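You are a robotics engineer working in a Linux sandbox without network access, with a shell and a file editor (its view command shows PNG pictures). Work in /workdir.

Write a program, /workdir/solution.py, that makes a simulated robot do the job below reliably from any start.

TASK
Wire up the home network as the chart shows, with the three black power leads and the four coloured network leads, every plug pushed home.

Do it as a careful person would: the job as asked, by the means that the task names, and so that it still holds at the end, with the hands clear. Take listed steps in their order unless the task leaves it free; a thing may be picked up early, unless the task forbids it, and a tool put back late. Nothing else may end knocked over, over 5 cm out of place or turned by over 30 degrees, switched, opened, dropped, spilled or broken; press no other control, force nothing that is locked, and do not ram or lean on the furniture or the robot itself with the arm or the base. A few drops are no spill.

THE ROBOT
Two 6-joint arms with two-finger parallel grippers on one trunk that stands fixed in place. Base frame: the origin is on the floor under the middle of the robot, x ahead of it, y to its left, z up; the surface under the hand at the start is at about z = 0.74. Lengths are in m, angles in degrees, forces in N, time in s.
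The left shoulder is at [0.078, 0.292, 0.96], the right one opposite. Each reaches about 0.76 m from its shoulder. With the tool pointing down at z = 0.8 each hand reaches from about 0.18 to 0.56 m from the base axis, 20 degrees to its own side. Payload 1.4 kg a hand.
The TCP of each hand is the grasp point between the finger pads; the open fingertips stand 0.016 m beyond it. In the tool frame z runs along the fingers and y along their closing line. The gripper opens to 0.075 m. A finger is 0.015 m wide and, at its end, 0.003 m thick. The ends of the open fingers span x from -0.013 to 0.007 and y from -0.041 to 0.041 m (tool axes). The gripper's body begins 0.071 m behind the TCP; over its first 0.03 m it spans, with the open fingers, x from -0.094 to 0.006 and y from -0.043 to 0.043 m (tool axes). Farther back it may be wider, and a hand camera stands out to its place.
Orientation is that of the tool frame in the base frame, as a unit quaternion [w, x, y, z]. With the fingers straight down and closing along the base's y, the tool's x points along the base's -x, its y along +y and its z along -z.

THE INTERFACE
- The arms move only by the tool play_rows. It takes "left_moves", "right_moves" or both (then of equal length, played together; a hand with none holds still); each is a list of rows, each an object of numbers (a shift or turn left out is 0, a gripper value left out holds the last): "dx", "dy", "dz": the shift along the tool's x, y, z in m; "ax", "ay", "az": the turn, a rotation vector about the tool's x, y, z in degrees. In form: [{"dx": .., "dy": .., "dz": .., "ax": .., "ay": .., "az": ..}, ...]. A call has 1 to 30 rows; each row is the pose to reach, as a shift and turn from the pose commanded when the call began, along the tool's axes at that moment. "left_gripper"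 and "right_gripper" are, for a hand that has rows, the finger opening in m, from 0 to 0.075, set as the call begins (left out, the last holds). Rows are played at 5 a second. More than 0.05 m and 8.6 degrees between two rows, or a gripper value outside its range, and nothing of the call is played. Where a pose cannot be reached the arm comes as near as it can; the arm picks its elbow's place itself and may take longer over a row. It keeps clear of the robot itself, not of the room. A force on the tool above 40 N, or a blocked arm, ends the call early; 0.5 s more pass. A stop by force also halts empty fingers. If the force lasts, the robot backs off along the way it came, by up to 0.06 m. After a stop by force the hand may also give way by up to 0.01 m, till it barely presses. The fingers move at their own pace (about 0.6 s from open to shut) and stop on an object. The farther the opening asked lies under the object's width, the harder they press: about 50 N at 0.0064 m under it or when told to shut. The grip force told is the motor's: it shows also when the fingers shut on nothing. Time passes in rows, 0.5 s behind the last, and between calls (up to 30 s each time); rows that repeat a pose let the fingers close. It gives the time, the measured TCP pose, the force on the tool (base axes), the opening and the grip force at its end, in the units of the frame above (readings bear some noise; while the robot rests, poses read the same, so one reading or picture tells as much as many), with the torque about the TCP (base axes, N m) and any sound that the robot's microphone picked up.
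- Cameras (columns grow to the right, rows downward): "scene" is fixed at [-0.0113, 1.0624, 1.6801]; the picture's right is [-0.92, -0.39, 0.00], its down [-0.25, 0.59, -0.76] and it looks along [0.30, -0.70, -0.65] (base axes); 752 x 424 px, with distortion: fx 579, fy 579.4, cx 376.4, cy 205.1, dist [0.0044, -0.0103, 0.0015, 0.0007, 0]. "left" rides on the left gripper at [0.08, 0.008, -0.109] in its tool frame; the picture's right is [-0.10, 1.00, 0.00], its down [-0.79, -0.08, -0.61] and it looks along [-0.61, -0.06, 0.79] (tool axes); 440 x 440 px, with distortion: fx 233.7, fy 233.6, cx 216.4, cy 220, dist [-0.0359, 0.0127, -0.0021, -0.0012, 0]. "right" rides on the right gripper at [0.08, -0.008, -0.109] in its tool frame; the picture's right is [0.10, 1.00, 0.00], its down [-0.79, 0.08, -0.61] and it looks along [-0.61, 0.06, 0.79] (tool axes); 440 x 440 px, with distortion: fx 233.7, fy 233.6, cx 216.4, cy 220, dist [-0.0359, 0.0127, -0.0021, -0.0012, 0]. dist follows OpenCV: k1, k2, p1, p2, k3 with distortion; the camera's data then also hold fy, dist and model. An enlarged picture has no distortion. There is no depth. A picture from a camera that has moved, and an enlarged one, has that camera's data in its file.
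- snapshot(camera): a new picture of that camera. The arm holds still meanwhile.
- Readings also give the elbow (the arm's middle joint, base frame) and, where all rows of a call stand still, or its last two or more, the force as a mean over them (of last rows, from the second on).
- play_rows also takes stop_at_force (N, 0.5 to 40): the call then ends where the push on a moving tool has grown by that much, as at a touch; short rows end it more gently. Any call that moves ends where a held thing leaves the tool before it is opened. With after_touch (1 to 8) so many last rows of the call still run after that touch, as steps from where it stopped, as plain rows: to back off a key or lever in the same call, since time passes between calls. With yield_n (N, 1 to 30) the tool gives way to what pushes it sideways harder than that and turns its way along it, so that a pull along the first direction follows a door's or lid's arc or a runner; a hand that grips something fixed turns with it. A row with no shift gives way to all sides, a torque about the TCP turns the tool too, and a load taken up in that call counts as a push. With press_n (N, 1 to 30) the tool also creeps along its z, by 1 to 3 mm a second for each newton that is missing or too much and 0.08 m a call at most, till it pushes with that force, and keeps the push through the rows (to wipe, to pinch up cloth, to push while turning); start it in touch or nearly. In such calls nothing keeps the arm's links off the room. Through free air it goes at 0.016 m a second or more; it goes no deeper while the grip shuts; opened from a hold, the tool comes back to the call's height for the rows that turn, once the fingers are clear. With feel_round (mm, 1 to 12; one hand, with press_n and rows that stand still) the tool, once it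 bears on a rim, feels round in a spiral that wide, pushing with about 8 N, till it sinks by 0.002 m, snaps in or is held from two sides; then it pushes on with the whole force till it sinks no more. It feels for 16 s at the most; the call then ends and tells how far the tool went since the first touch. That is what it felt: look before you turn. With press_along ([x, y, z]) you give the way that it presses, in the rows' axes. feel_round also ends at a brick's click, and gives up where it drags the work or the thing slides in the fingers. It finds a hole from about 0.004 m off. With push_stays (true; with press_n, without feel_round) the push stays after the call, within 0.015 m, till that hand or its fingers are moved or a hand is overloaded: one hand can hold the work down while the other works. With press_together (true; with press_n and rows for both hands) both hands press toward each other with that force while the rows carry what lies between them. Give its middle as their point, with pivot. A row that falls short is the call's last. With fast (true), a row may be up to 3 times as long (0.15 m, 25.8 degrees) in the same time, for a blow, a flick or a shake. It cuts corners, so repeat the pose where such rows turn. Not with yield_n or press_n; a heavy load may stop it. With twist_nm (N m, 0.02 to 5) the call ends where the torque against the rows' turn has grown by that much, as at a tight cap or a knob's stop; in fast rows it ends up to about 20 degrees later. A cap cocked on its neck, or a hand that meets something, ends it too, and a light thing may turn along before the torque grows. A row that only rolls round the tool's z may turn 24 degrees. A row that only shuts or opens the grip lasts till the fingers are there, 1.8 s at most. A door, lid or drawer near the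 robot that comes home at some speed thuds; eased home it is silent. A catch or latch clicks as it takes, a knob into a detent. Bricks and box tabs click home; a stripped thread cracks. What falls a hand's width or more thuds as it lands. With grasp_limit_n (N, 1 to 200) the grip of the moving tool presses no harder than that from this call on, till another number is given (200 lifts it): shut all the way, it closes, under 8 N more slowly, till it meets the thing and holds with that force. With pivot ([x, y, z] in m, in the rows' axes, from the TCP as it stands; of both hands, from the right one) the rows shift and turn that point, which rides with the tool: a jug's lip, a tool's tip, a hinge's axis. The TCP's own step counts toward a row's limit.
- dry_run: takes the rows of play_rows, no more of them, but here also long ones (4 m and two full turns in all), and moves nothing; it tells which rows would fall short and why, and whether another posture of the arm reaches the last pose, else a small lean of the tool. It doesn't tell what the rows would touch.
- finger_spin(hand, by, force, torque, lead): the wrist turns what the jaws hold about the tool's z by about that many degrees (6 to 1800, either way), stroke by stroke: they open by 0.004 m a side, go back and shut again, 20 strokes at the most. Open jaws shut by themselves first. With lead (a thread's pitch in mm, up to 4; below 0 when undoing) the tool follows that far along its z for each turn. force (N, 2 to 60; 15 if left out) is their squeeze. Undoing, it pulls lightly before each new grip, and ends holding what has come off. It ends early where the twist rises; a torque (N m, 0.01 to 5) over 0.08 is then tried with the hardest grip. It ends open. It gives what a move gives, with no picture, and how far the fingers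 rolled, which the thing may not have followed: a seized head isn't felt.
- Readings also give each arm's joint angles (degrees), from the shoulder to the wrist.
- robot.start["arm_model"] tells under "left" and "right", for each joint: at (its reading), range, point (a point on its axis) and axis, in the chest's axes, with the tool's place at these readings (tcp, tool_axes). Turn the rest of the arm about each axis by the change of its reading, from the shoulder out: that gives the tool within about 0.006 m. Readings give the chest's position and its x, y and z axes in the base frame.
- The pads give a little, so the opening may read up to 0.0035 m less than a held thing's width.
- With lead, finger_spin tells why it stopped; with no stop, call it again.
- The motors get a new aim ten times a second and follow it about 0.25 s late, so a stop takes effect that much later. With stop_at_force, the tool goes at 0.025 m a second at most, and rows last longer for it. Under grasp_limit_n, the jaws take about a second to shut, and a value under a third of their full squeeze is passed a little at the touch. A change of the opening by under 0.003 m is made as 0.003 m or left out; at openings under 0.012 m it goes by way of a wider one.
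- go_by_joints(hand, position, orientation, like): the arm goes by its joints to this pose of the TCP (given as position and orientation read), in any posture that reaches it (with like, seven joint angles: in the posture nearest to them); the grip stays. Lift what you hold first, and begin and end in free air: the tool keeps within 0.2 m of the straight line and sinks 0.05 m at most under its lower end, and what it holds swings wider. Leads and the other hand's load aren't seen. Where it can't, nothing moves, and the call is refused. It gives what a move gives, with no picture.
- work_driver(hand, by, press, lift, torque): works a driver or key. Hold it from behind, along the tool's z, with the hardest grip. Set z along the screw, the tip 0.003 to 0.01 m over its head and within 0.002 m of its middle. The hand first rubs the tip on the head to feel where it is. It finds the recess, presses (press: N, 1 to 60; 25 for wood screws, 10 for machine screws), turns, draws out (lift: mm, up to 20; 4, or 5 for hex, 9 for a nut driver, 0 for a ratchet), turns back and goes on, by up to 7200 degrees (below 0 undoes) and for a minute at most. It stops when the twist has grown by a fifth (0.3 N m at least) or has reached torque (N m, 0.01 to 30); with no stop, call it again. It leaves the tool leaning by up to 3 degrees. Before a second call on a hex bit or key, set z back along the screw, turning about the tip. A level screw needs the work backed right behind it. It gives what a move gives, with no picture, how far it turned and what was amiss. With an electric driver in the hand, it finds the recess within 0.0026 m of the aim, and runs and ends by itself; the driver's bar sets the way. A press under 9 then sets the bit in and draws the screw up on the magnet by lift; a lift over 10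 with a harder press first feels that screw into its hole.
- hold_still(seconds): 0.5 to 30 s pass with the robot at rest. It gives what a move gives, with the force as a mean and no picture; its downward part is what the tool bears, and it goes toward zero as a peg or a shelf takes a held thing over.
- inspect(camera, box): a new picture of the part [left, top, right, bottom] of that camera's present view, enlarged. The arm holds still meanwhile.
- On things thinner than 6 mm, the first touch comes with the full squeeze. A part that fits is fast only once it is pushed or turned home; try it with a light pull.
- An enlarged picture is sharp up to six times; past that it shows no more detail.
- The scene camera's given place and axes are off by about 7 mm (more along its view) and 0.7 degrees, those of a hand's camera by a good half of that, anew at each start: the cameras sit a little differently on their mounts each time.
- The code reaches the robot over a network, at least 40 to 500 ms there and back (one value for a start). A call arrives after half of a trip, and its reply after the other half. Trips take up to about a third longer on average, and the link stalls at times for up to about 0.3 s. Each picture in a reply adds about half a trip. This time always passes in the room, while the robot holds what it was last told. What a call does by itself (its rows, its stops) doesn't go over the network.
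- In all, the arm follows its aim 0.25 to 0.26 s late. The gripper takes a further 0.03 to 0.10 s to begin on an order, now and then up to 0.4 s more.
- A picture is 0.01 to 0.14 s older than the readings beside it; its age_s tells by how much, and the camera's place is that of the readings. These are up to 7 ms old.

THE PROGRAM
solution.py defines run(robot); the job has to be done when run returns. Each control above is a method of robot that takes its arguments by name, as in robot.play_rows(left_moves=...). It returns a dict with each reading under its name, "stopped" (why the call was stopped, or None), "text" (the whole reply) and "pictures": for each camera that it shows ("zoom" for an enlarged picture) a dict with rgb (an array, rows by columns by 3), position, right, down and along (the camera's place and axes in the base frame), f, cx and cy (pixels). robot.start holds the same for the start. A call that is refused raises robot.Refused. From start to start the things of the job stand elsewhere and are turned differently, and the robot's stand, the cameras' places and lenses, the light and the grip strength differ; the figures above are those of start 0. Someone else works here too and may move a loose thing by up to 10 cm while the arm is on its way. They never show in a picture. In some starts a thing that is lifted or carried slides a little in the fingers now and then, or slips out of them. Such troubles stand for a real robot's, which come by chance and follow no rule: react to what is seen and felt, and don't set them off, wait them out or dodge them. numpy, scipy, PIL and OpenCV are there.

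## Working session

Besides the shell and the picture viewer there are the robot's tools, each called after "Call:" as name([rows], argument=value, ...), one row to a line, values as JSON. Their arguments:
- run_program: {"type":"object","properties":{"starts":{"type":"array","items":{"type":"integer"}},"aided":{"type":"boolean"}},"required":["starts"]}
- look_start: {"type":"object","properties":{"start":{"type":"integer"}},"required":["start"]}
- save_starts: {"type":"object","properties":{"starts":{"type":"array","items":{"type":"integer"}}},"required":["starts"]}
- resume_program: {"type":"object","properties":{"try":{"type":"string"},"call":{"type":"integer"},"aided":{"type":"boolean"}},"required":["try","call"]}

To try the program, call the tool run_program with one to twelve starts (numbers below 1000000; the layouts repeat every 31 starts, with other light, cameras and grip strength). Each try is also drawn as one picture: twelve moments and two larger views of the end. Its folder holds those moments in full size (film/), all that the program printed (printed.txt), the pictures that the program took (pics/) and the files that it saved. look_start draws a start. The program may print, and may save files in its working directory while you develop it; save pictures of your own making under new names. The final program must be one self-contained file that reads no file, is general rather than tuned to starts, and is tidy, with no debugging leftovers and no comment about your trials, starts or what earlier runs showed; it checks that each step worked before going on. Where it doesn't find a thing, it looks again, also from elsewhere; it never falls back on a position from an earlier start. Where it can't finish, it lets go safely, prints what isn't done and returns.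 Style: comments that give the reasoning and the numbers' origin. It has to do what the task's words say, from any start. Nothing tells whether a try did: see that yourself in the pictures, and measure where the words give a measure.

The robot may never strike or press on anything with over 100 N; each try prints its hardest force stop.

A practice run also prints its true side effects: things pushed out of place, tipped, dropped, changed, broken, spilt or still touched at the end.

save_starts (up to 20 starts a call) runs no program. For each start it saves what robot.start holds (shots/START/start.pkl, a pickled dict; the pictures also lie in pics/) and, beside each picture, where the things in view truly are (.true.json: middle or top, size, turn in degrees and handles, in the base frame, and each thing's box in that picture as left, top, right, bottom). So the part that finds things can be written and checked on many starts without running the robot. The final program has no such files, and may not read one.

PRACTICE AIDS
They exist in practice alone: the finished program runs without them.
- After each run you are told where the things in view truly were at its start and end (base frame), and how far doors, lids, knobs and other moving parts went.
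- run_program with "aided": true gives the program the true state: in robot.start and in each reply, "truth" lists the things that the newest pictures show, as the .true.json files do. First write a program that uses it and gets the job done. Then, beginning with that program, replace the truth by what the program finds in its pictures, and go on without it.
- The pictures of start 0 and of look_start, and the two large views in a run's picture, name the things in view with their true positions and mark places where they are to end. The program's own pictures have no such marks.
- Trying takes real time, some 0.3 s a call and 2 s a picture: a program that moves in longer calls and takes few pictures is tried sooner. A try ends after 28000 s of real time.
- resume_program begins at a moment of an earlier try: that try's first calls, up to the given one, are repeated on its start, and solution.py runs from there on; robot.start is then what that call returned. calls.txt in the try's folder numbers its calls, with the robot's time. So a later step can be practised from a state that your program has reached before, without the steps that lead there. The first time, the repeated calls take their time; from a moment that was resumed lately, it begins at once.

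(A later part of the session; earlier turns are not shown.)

```bash
cd /workdir; ls; wc -l dev/*.py; cat dev/h.py dev/v.py
```

```text
dev
mont.py
pics
runs
shots
solution.py
start0
tmp
   70 dev/ba.py
   53 dev/fingerfit.py
   27 dev/g.py
   63 dev/h.py
   60 dev/p.py
  134 dev/r.py
   66 dev/rackfit.py
   10 dev/t1.py
   22 dev/t2.py
   33 dev/t3.py
   49 dev/t4.py
   20 dev/t5.py
   94 dev/t6.py
   54 dev/t7.py
   60 dev/t8.py
   22 dev/t9.py
  184 dev/v.py
 1021 total
"""Development harness: logs every call, simple absolute moves."""
import numpy as np, time, os, sys, pickle, json, cv2
from scipy.spatial.transform import Rotation as Rot
def q2R(q): return Rot.from_quat([q[1],q[2],q[3],q[0]]).as_matrix()
DOWN=np.diag([-1.,1.,-1.])
def toolR(yaw,pitch=0.,roll=0.):
    return Rot.from_euler('ZXY',[yaw,roll,-pitch],degrees=True).as_matrix()@DOWN
class Logged:
    def __init__(s,robot):
        s._r=robot; s.Refused=robot.Refused; s.start=robot.start; s._f=open('log.pkl','wb'); s._seen=set(os.listdir('pics')) if os.path.isdir('pics') else set(); s.n=0
        s._dump('start',{},robot.start,sorted(s._seen))
    def _dump(s,name,kw,r,files):
        r=dict(r)
        if r.get('pictures'):
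            P={}
            for c,p in r['pictures'].items():
                p={k:v for k,v in p.items() if k!='rgb'}
                f=[x for x in files if x.endswith(c+'.png')]
                p['file']=f[-1] if f else None
                P[c]=p
            r['pictures']=P
        pickle.dump((name,kw,r),s._f); s._f.flush()
    def __getattr__(s,name):
        def call(**kw):
            try: r=getattr(s._r,name)(**kw)
            except s.Refused as e:
                s._dump(name,kw,{'refused':str(e)},[]); raise
            s.n+=1
            now=set(os.listdir('pics')); new=sorted(now-s._seen); s._seen=now
            s._dump(name,kw,r,new); return r
        return call
def load(run,rgb=True):
    L=[]
    with open(f'{run}/log.pkl','rb') as f:
        while True:
            try: L.append(pickle.load(f))
            except EOFError: break
    if rgb:
        for n,kw,r in L:
            for c,p in (r.get('pictures') or {}).items():
                if p['file']: p['rgb']=cv2.imread(f"{run}/pics/{p['file']}")[...,::-1].copy()
    return L
class Arms:
    def __init__(s,robot):
        s.r=robot; st=robot.start; s.last=st
        s.cmd={h:(np.array(st[h+'_position']),q2R(st[h+'_orientation'])) for h in ('left','right')}
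    def move(s,h,p,R=None,step=0.03,hold=0,show=True,**kw):
        p0,R0=s.cmd[h]
        if R is None: R=R0
        d=R0.T@(np.array(p)-p0); rv=Rot.from_matrix(R0.T@R).as_rotvec(degrees=True)
        n=int(max(np.ceil(np.linalg.norm(d)/step),np.ceil(np.linalg.norm(rv)/7),1))
        rows=[dict(zip(('dx','dy','dz','ax','ay','az'),map(float,np.r_[d,rv]*(k+1)/n))) for k in range(n)]
        rows+=[rows[-1]]*hold
        if 'grip' in kw: kw[h+'_gripper']=kw.pop('grip')
        r=s.r.play_rows(**{h+'_moves':rows},**kw); s.last=r
        s.cmd[h]=(np.array(p,float),R)
        if show: s.show(h,r,'move')
        return r
    def show(s,h,r,tag=''):
        p,R=s.cmd[h]
        e=np.array(r[h+'_position'])-p; er=Rot.from_matrix(q2R(r[h+'_orientation'])@R.T).as_rotvec(degrees=True)
        extra=[l for l in r['text'].split('\n') if not l.startswith(('left_','right_','clock','chest')) and 'joints allow' not in l]
        print(f"#{getattr(s.r,'n','')} t{r['clock']} {tag} {h} cmd {np.round(p,4)} err {np.round(e*1e3,1)} {np.round(er,1)} F {r[h+'_force']} gap {r[h+'_finger_gap']} {r[h+'_finger_force']} {r['stopped']} {extra}")
import numpy as np, cv2
from scipy.spatial.transform import Rotation

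MM = 0.001

def pose(rotation=np.eye(3), position=(0, 0, 0)):
    T = np.eye(4)
    T[:3, :3], T[:3, 3] = rotation, position
    return T

def inverse(T):
    return pose(T[:3, :3].T, -T[:3, :3].T @ T[:3, 3])

def apply(T, points):
    return np.asarray(points, float) @ T[:3, :3].T + T[:3, 3]

def turn(vector):
    return cv2.Rodrigues(np.asarray(vector, float))[0]

def turn_of(rotation):
    return Rotation.from_matrix(rotation).as_rotvec()

def unit(v):
    return v / (np.linalg.norm(v, axis=-1, keepdims=True) + 1e-12)

def sample(image, pixels):
    """Bilinear samples of an image at an array of pixels of any shape."""
    flat = np.asarray(pixels, np.float32).reshape(-1, 2)
    count = len(flat)
    flat = np.resize(flat, (-(-count // 1024), 1024, 2))
    values = cv2.remap(image, flat, None, cv2.INTER_LINEAR, borderMode=cv2.BORDER_REPLICATE)
    return values.reshape(-1, *image.shape[2:])[:count].reshape(*np.shape(pixels)[:-1], *image.shape[2:])

class Picture:
    def __init__(self, data):
        self.rgb = np.asarray(data["rgb"])
        self.focal = np.array([data["f"], data.get("fy", data["f"])], float)
        self.centre = np.array([data["cx"], data["cy"]], float)
        self.dist = np.array(data.get("dist", np.zeros(5)), float)
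        axes = np.array([data["right"], data["down"], data["along"]], float).T
        self.reported = pose(Rotation.from_matrix(axes).as_matrix(), data["position"])
        self.smooth = cv2.GaussianBlur(self.rgb.astype(np.float32) + 12, (0, 0), 0.7)
        self.log = np.log(self.smooth)
        self.free = np.ones(self.rgb.shape[:2], np.float32)
        self.free[:2] = self.free[-2:] = self.free[:, :2] = self.free[:, -2:] = 0

    def project(self, points):
        depth = np.maximum(points[..., 2], 0.01)
        x, y = points[..., 0] / depth, points[..., 1] / depth
        k1, k2, p1, p2, _ = self.dist
        r2 = np.minimum(x * x + y * y, 4)
        radial = 1 + k1 * r2 + k2 * r2 * r2
        return np.stack([x * radial + 2 * p1 * x * y + p2 * (r2 + 2 * x * x),
                         y * radial + 2 * p2 * x * y + p1 * (r2 + 2 * y * y)], -1) * self.focal + self.centre

    def rays(self, pixels):
        flat = ((np.asarray(pixels, float) - self.centre) / self.focal).reshape(-1, 1, 2)
        flat = cv2.undistortPoints(flat, np.eye(3), self.dist).reshape(-1, 2)
        return np.c_[flat, np.ones(len(flat))]

    def sees(self, pixels):
        return sample(self.free, pixels) > 0.99

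class Edges:
    """Short bits of outline: a point, the edge's direction, the way across it and the step in log colour that way."""
    def __init__(self, table=np.zeros((0, 13))):
        self.table = table
        self.point, self.along, self.across, self.step, self.weight = table[:, :3], table[:, 3:6], table[:, 6:9], table[:, 9:12], table[:, 12]
    def __add__(self, other): return Edges(np.vstack([self.table, other.table]))
    def __getitem__(self, which): return Edges(self.table[which])
    def __len__(self): return len(self.table)
    @staticmethod
    def of(point, along, across, step, weight=1.0):
        table = np.zeros((len(point), 13))
        table[:, :3], table[:, 3:6], table[:, 6:9], table[:, 9:12], table[:, 12] = point, along, across, step, weight
        return Edges(table)
    @staticmethod
    def line(a, b, across, step, spacing, weight=1.0):
        a, b = np.array(a, float), np.array(b, float)
        n = max(1, round(np.linalg.norm(b - a) / spacing))
        return Edges.of(a + np.outer((np.arange(n) + 0.5) / n, b - a), unit(b - a), across, step, weight)
    def seen(self, picture, T):
        """Pixels and normals in the picture; T takes the model into the camera's frame."""
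        pixel = picture.project(apply(T, self.point))
        along = unit(picture.project(apply(T, self.point + 1e-4 * self.along)) - pixel)
        normal = along[:, ::-1] * [1, -1]
        side = ((picture.project(apply(T, self.point + 1e-4 * self.across)) - pixel) * normal).sum(1)
        return pixel, normal * np.where(side < 0, -1, 1)[:, None]

def find_edges(picture, pixel, normal, step, reach):
    """For each edge, the offset along its normal of the best colour step within reach, and that step's strength."""
    offsets = np.arange(-np.ceil(reach) - 2.5, np.ceil(reach) + 2.6, 0.5)
    along = normal[:, ::-1] * [1, -1]
    grid = pixel[:, None, None] + offsets[None, :, None, None] * normal[:, None, None] + np.arange(-1, 2)[None, None, :, None] * along[:, None, None]
    profile = sample(picture.smooth, grid).mean(2)
    rise, level, offsets = profile[:, 2:] - profile[:, :-2], profile[:, 1:-1], offsets[1:-1]
    slope = np.einsum("nkc,nc->nk", rise / level, step)
    peak = np.zeros_like(slope)
    peak[:, 3:-3] = (slope * (slope >= np.roll(slope, 1, 1)) * (slope > np.roll(slope, -1, 1)) * (slope > 0))[:, 3:-3]
    rows = np.arange(len(slope))
    best = np.clip(np.argmax(peak * np.exp(-0.5 * (offsets / reach) ** 2), 1), 3, len(offsets) - 4)
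    strength = peak[rows, best]
    # A relative step peaks on the dark side of a blurred edge, so the place is taken from the plain step.
    plain = np.einsum("nkc,nc->nk", rise, step / level[rows, best])
    best = best - 2 + np.argmax(plain[rows[:, None], best[:, None] + np.arange(-2, 3)], 1)
    l, m, r = (plain[rows, best + k] for k in (-1, 0, 1))
    return offsets[best] + np.clip(0.25 * (r - l) / np.maximum(2 * m - l - r, 1e-6), -0.5, 0.5), strength

LIGHT = np.ones(3) / 3
WOOD = np.array([0.8, 0, -0.8])

def nudge(T, twist, about):
    """T after a small turn (first three) about a point of the camera's frame and a shift (last three)."""
    R = turn(twist[:3])
    return pose(R, about - R @ about + twist[3:]) @ T

def search(picture, edges, poses, reach):
    """The best of the poses, each also tried shifted over the picture by up to reach pixels."""
    kinds, kind = np.unique(np.round(np.abs(unit(edges.step)), 1), axis=0, return_inverse=True)
    maps = {}
    def response(k, sign, sector):
        if (k, sign, sector) not in maps:
            first = np.flatnonzero(kind == k)[0]
            step = edges.step[first] * signs[first] * sign
            channel = picture.log @ step.astype(np.float32)
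            dy, dx = np.gradient(channel)
            a = sector * np.pi / 8
            across, along = dx * np.cos(a) + dy * np.sin(a), dx * np.sin(a) - dy * np.cos(a)
            value = across / (np.hypot(across, 1.5 * along) + 0.04) * picture.free
            maps[k, sign, sector] = np.pad(cv2.GaussianBlur(value.astype(np.float32), (0, 0), 0.8), 2 * reach)
        return maps[k, sign, sector]
    signs = np.sign(edges.step[:, 0] + 1e-9)
    best = (-np.inf,)
    height, width = picture.free.shape
    for T in poses:
        pixel, normal = edges.seen(picture, T)
        sector = np.round(np.arctan2(normal[:, 1], normal[:, 0]) * 8 / np.pi).astype(int)
        sector = (sector + 8 * (signs < 0)) % 16
        score = np.zeros((2 * reach + 1, 2 * reach + 1), np.float32)
        corner = np.round(pixel).astype(int) + reach
        inside = (corner >= 0).all(1) & (corner < [width + 2 * reach, height + 2 * reach]).all(1)
        for i in np.flatnonzero(inside):
            x, y = corner[i]
            score += edges.weight[i] * response(kind[i], 1, sector[i])[y:y + 2 * reach + 1, x:x + 2 * reach + 1]
        _, top, _, where = cv2.minMaxLoc(score)
        if top > best[0]:
            best = (top, T, np.array(where) - reach, pixel, inside)
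    _, T, shift, pixel, inside = best
    return T, pixel + shift, inside

def jacobian(picture, points, about):
    """How the pixels of points (camera frame) move with a twist about a point."""
    base = picture.project(points)
    moves = [np.cross(axis, points - about) for axis in np.eye(3)] + list(np.eye(3))
    return np.stack([(picture.project(points + 1e-5 * m) - base) / 1e-5 for m in moves], -1)

def align(pictures, edges, T, stiffness, about, reaches, guess=None, weakest=0.03):
    """Pose (model to camera) at which the edges lie on colour steps. stiffness: 6x6 prior on the twist from T."""
    start, twist = T, np.zeros(6)
    if guess is not None:
        R = guess[:3, :3] @ T[:3, :3].T
        twist = np.r_[turn_of(R), apply(guess @ inverse(T), about) - about]
    for reach in reaches:
        T = nudge(start, twist, about)
        rows, offsets, weights, tried = [], [], [], 0
        for picture in pictures:
            pixel, normal = edges.seen(picture, T)
            ok = picture.sees(pixel)
            if not ok.any(): continue
            offset, strength = find_edges(picture, pixel[ok], normal[ok], edges.step[ok], reach)
            rows.append(np.einsum("nk,nkj->nj", normal[ok], jacobian(picture, apply(T, edges.point[ok]), about + twist[3:])))
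            offsets.append(offset)
            weights.append(edges.weight[ok] * np.clip(strength / weakest - 1, 0, 1))
            tried += edges.weight[ok].sum()
        if not rows: return T, 0, 0, np.zeros((6, 6))
        J, offset, weight = np.vstack(rows), np.concatenate(offsets), np.concatenate(weights)
        step = np.zeros(6)
        for scale in (reach / 1.5, reach / 3, reach / 3, reach / 4):
            w = weight / (1 + ((offset - J @ step) / scale) ** 2) ** 2
            info = (J.T * w) @ J
            step = np.linalg.solve(info + stiffness, (J.T * w) @ offset - stiffness @ twist)
        twist = twist + step
    hits = (weight * (abs(offset - J @ step) < 0.5 * reach)).sum()
    return nudge(start, twist, about), hits, hits / tried, info
```

```bash
cd /workdir; cat dev/r.py dev/p.py; cat solution.py
```

```text
from v import *

PORTS = dict(zip(["modem LAN", "modem 9V", "router 12V", "router WAN", "router LAN1", "router LAN2", "backup 9V", "backup 12V", "backup 5V",
                  "switch 5V", "switch 1", "switch 2", "switch 3", "wall STUDY", "wall LOFT"],
                 MM * np.array([313, 273, 212, 172, 132, 90, 35, -3, -41, -98, -136, -174, -212, -271, -313])))
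PORT_Z, BOARD_Z, TOP_Z, BOARD_Y, BOARD_X = 45 * MM, 26.6 * MM, 70 * MM, 360 * MM, 5.5 * MM
WHITE, BLACK, NAVY, BROWN = (0.3, 0), (-1.2, 0), (-0.8, -0.6), (-0.5, 0.8)
DEVICES = {"modem": (338, 244, WHITE), "router": (234, 68, BLACK), "backup": (58, -64, WHITE), "switch": (-74, -236, NAVY), "wall": (-246, -338, WHITE)}

def port_edges(name):
    y, dark = PORTS[name], DEVICES[name.split()[0]][2] != WHITE
    edges, middle = Edges(), np.array([0, y, PORT_Z])
    for grow, step in ([(-0.25 * MM, LIGHT), (1.05 * MM, -LIGHT)] if dark else [(0, LIGHT)]):
        if name.endswith("V"):
            a = np.arange(12) * np.pi / 6
            out = np.c_[0 * a, np.cos(a), np.sin(a)]
            edges += Edges.of(middle + out * (3.15 * MM + grow), np.cross(out, [1, 0, 0]), out, step)
        else:
            for out, half, run in (([0, 1, 0], 6.4, [0, 0, 3.5]), ([0, 0, 1], 4.5, [0, 5, 0])):
                for side in (-1, 1):
                    at = middle + side * np.array(out) * (half * MM + grow)
                    edges += Edges.line(at - MM * np.array(run), at + MM * np.array(run), side * np.array(out), step, 2.4 * MM)
    return edges

def frame_edges():
    edges = Edges.line([BOARD_X, -BOARD_Y, 0], [BOARD_X, BOARD_Y, 0], [0, 0, 1], WOOD, 6 * MM, 0.5)
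    for side in (-1, 1):
        edges += Edges.line([BOARD_X, side * BOARD_Y, 2 * MM], [BOARD_X, side * BOARD_Y, 22 * MM], [0, -side, 0], WOOD, 4 * MM, 0.5)
    for left, right, look in DEVICES.values():
        a, b = (left - 4) * MM, (right + 4) * MM
        edges += Edges.line([2 * MM, a, BOARD_Z], [2 * MM, b, BOARD_Z], [0, 0, -1], WOOD, 6 * MM, 0.5)
        edges += Edges.line([1.75 * MM, a, 68.3 * MM], [1.75 * MM, b, 68.3 * MM], [0, 0, 1], LIGHT, 6 * MM, 0.3)
    return edges

def rack_patches():
    points, looks = [], []
    for y in np.arange(-372, 373, 8.0):
        device = [look for left, right, look in DEVICES.values() if right < y < left]
        rows = [(-8, 0, WHITE)]
        if abs(y) < 357: rows += [(5, 6, BROWN), (5, 16, BROWN)]
        else: rows += [(0, 6, WHITE), (0, 18, WHITE)]
        if device: rows += [(0, 34, device[0]), (0, 53, device[0]), (10, 70, np.add(device[0], (0.3, 0))), (40, 70, np.add(device[0], (0.3, 0)))]
        points += [(x, y, z) for x, z, _ in rows]
        looks += [look for _, _, look in rows]
    return np.array(points) * MM, np.array(looks, float)

def rack_likeness(picture, poses, stride=1):
    points, looks = (a[::stride] for a in rack_patches())
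    image = np.dstack([picture.log @ LIGHT.astype(np.float32), picture.log[..., 0] - picture.log[..., 2], picture.free])
    values = sample(image, picture.project((np.einsum("nij,mj->nmi", poses[:, :3, :3], points) + poses[:, None, :3, 3]).astype(np.float32)))
    seen = (values[..., 2:] > 0.99).astype(np.float32)
    count = seen.sum(1, keepdims=True) + 1e-6
    a, b = ((v - (v * seen).sum(1, keepdims=True) / count) * seen for v in (values[..., :2], looks[None].astype(np.float32)))
    a, b = a * np.float32([1, 1.5]), b * np.float32([1, 1.5])
    return (a * b).sum((1, 2)) / np.sqrt((a * a).sum((1, 2)) * (b * b).sum((1, 2)) + 1e-6) * (count[:, 0, 0] / len(points)) ** 0.25

def locate_rack(picture):
    """Rack to camera, from no more than the reported place of the camera."""
    rng = np.random.default_rng(0)
    def poses(x):
        rack = np.tile(np.eye(4), (len(x), 1, 1))
        rack[:, :3, :3] = Rotation.from_rotvec(np.outer(x[:, 3], [0, 0, 1])).as_matrix()
        rack[:, :3, 3] = x[:, :3]
        lean = np.tile(np.eye(4), (len(x), 1, 1))
        lean[:, :3, :3] = Rotation.from_rotvec(x[:, 4:]).as_matrix()
        return lean @ inverse(picture.reported) @ rack
    middle, spread = np.array([0.54, 0, 0.74, 0, 0, 0, 0]), np.array([0.05, 0.08, 0.008, 0.13, 0.03, 0.03, 0.03])
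    x = middle + spread * rng.normal(size=(6000, 7))
    for shrink in (0.3, 0.2, 0.12, 0.08, 0.05, 0.03, 0):
        score = rack_likeness(picture, poses(x), 3 if shrink > 0.15 else 1) - 0.002 * (((x - middle) / spread) ** 2).sum(1)
        best = x[np.argsort(-score)[:25]]
        x = np.vstack([best, np.repeat(best, 40, 0) + shrink * spread * rng.normal(size=(1000, 7))])
    return poses(best[:1])[0], score.max()

FINGER_Z = MM * np.array([15, 12, 6, 0, -8, -15, -25, -35, -45])
FINGER_OUT = MM * np.array([3.0, 3.5, 4.5, 5.5, 7.0, 9.8, 14, 18, 22])
FINGER_FRONT = MM * np.array([-6, -8.2, -13, -18, -24.5, -30, -38, -50, -65])

def nominal_mount(side):
    s = 1 if side == 'left' else -1
    axes = np.array([[-0.0974 * s, 0.9952, 0], [-0.787, -0.077 * s, -0.6121], [-0.6091, -0.0595 * s, 0.7908]]).T
    return pose(Rotation.from_matrix(axes).as_matrix(), [0.0802, 0.0078 * s, -0.1094])

def mask_hand(picture, mount, gap, margin):
    hidden = np.zeros(picture.free.shape, np.uint8)
    def fill(points):
        pixels = picture.project(apply(inverse(mount), points))
        cv2.fillConvexPoly(hidden, cv2.convexHull(np.round(np.clip(pixels, -3000, 3000)).astype(np.int32)), 1)
    z = np.r_[0.017, FINGER_Z, -0.06]
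    out, front = np.r_[0.002, FINGER_OUT, 0.026], np.r_[-0.005, FINGER_FRONT, -0.09]
    for side in (-1, 1):
        rings = [[(0.007, side * gap / 2, h), (0.007, side * (gap / 2 + o), h), (f, side * gap / 2, h), (f, side * (gap / 2 + o), h)] for h, o, f in zip(z, out, front)]
        for a, b in zip(rings, rings[1:]):
            fill(np.array(a + b))
    fill(np.array([(x, y, h) for x in (0.008, -0.09) for y in (-0.06, 0.06) for h in (-0.055, -0.12)]))
    size = 2 * int(margin * picture.focal[0] / 0.14) + 1
    picture.free[cv2.dilate(hidden, cv2.getStructuringElement(cv2.MORPH_ELLIPSE, (size, size))) > 0] = 0

RACK = sum((port_edges(n) for n in PORTS), frame_edges())
def fit_rack(picture, T, wide=False, edges=RACK):
    about = apply(T, [0, np.clip(inverse(T)[1, 3], -0.3, 0.3), PORT_Z])
    scale = picture.focal[0] / 234
    tries = [nudge(T, np.r_[0, 0, r, about * k], about) for r in (np.arange(-3, 4) * 0.015 if wide else (-0.012, 0, 0.012)) for k in ((-0.06, -0.04, -0.02, 0, 0.02, 0.04, 0.06) if wide else (-0.02, 0, 0.02))]
    best, pixel, inside = search(picture, edges, tries, 22 if wide else 10)
    J = jacobian(picture, apply(best, edges.point[inside]), about).reshape(-1, 6)
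    prior = np.diag([1 / 0.03 ** 2] * 3 + [1 / 0.01 ** 2] * 3)
    shift = (pixel - edges.seen(picture, best)[0])[inside].ravel()
    best = nudge(best, np.linalg.solve(J.T @ J + 30 * prior, J.T @ shift), about)
    return align([picture], edges, T, 0.25 * prior, about, [3, 2.5, 2, 1.5, 1.5], guess=best)

def draw(picture, sets, up=2, gamma=0.7):
    im = cv2.resize((255 * (picture.rgb / 255.) ** gamma).astype(np.uint8), None, fx=up, fy=up, interpolation=cv2.INTER_CUBIC)
    for edges, T, colour in sets:
        px = edges.seen(picture, T)[0]
        for q, ok in zip(px, picture.sees(px)):
            x, y = np.round((q + .5) * up - .5).astype(int)
            if ok: im[y:y + 1 + (up > 1), x:x + 1 + (up > 1)] = colour
    return im

JOINTS = [0, 1, 3, 4, 5, 6]
class Chain:
    def __init__(self, model, chest):
        self.at = np.radians(model["at"])[JOINTS]
        self.range = np.radians(model["range"])[JOINTS]
        self.points = np.array(model["point"])[JOINTS] + chest
        self.axes = unit(np.array(model["axis"])[JOINTS])
        self.tool = pose(Rotation.from_matrix(np.array(model["tool_axes"]).T).as_matrix(), np.array(model["tcp"]) + chest)
    def forward(self, q):
        T, points, axes = np.eye(4), [], []
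        for point, axis, angle in zip(self.points, self.axes, q - self.at):
            points.append(apply(T, point)); axes.append(T[:3, :3] @ axis)
            R = turn(axis * angle)
            T = T @ pose(R, point - R @ point)
        return T @ self.tool, np.array(points), np.array(axes)
from r import *

HUES = {"red": np.array([1, -0.5, -0.5]), "yellow": np.array([0.5, 0.5, -1]), "green": np.array([-0.6, 1, -0.4]),
        "blue": np.array([-0.9, -0.1, 1]), "black": -LIGHT}

def block(x0, x1, half_y, half_z, bevel=0):
    half, middle = np.array([(x1 - x0) / 2, half_y, half_z]), np.array([(x0 + x1) / 2, 0, 0])
    signs = np.array([(a, b, c) for a in (-1, 1) for b in (-1, 1) for c in (-1, 1)])
    return MM * np.vstack([middle + signs * (half - bevel * (1 - axis)) for axis in np.eye(3)])

def cone(x0, x1, r0, r1):
    a = np.arange(16) * np.pi / 8
    return MM * np.vstack([np.c_[np.full(16, x), r * np.cos(a), r * np.sin(a)] for x, r in ((x0, r0), (x1, r1))])

NET0 = np.array([23.5, 7, 6, 2.3, 11.7, 4.6, 3.05, 13, 5.5, 4.0])
PWR0 = np.array([23.5, 6, 6, 2.3, 11.7, 4.6, 3.05, 9, 2.5, 2.5])
def plug_parts(colour, m=None):
    if m is None: m = PWR0 if colour == "black" else NET0
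    nose = cone(0, m[7], m[8], m[8]) if colour == "black" else block(0, m[7], m[8], m[9])
    return [cone(-m[0] - m[4], -m[0], m[6], m[5]), block(-m[0], 0, m[1], m[2], m[3]), nose]

def inside(polygon, pixels, margin=0.0):
    """Whether pixels lie in a convex polygon (in the order that cv2.convexHull gives), by more than margin."""
    run = unit(np.roll(polygon, -1, 0) - polygon)
    offset = pixels[:, None] - polygon
    return ((run[:, 0] * offset[..., 1] - run[:, 1] * offset[..., 0]) > margin).all(1)

def outline(parts, picture, T, spacing):
    """For each convex part: samples of its silhouette (vertex indices, fraction), and its polygon."""
    result = []
    for part in parts:
        pixels = picture.project(apply(T, part))
        hull = cv2.convexHull(pixels.astype(np.float32), returnPoints=False).ravel()
        a, b = hull, np.roll(hull, -1)
        ends = np.cumsum(np.linalg.norm(pixels[b] - pixels[a], axis=1))
        at = np.arange(spacing / 2, ends[-1], spacing)
        k = np.searchsorted(ends, at)
        starts = np.r_[0, ends[:-1]]
        result.append((a[k], b[k], ((at - starts[k]) / (ends[k] - starts[k]))[:, None], pixels[hull]))
    return result

def plug_edges(colour, picture, T, spacing=2.5, m=None, keep=None):
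    parts = plug_parts(colour, m)
    lines = outline(parts, picture, T, spacing)
    edges = Edges()
    from_front = inverse(T)[0, 3] > 0
    for i, (part, (a, b, f, _)) in enumerate(zip(parts, lines)):
        point = part[a] + f * (part[b] - part[a])
        pixel = picture.project(apply(T, point))
        if i < 2:
            ok = ~inside(lines[1 - i][3], pixel, -0.7)
            if from_front: ok &= ~inside(lines[2][3], pixel, -0.7)
            if i == 0: ok &= part[a, 0] != part[b, 0]
            step, weight = HUES[colour], 1
        else:
            ok = ~inside(lines[1][3], pixel, -1.5)
            step, weight = (-LIGHT if colour == "black" else LIGHT), 0.3
        edges += Edges.of(point[ok], unit(part[b] - part[a])[ok], (part.mean(0) - point)[ok], step, weight)
        if keep is not None: keep.append((i, a[ok], b[ok], f[ok]))
    return edges
import sys; sys.path.insert(0,'/workdir/dev')
from h import *
from r import *
def run(robot):
    robot=Logged(robot); A=Arms(robot)
    p=Picture(robot.start['pictures']['scene']); T,sc=locate_rack(p); T=fit_rack(p,T)[0]; o=(p.reported@T)[:3,3]; o[2]=0.74; print(o)
    rng=np.random.default_rng(1)
    park={'left':[0.28,0.42,0.98],'right':[0.28,-0.42,0.98]}
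    for h in park: A.move(h,park[h],toolR(0),show=False)
    for h,s in(('left',1),('right',-1)):
        A.move(h,[0.33,0.2*s,0.97],toolR(0,25),show=False); robot.snapshot(camera=h)
        A.move(h,o+[-0.17,0.36*s,0.09],toolR(0,0),show=False)
        for gap in(0.075,0.045,0.014):
            A.move(h,A.cmd[h][0],grip=gap,hold=3,show=False); robot.snapshot(camera=h); robot.inspect(camera=h,box=[130,140,306,316])
        for k in range(22):
            y=s*(0.33-0.02*k)
            x=rng.uniform(-0.14,-0.04); z=rng.uniform(0.05,0.10); yaw=rng.normal()*15*(x<-0.08); pitch=rng.choice([35,35,38,25]) if x>-0.08 else rng.choice([35,35,20])
            if pitch<30: x=min(x,-0.09)
            r=A.move(h,o+[x,y,z],toolR(yaw,pitch),hold=1,show=False,grip=0.014 if k%2 else 0.035); robot.snapshot(camera=h)
            if r['stopped']: A.show(h,r)
        # small steps
        p0=A.cmd[h][0]
        for ax in range(3):
            out=[]
            for d in [0,.5,1,1.5,2,3,4,3.5,3,2,1,0,-1,0]:
                r=A.move(h,p0+np.eye(3)[ax]*d*1e-3,hold=1,show=False); out.append(np.round((np.array(r[h+'_position'])-p0)*1e3,1).tolist())
            print(h,ax,out)
        A.move(h,o+[-0.15,y,0.2],toolR(0,20),show=False)
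        A.move(h,park[h],toolR(0),show=False)
```

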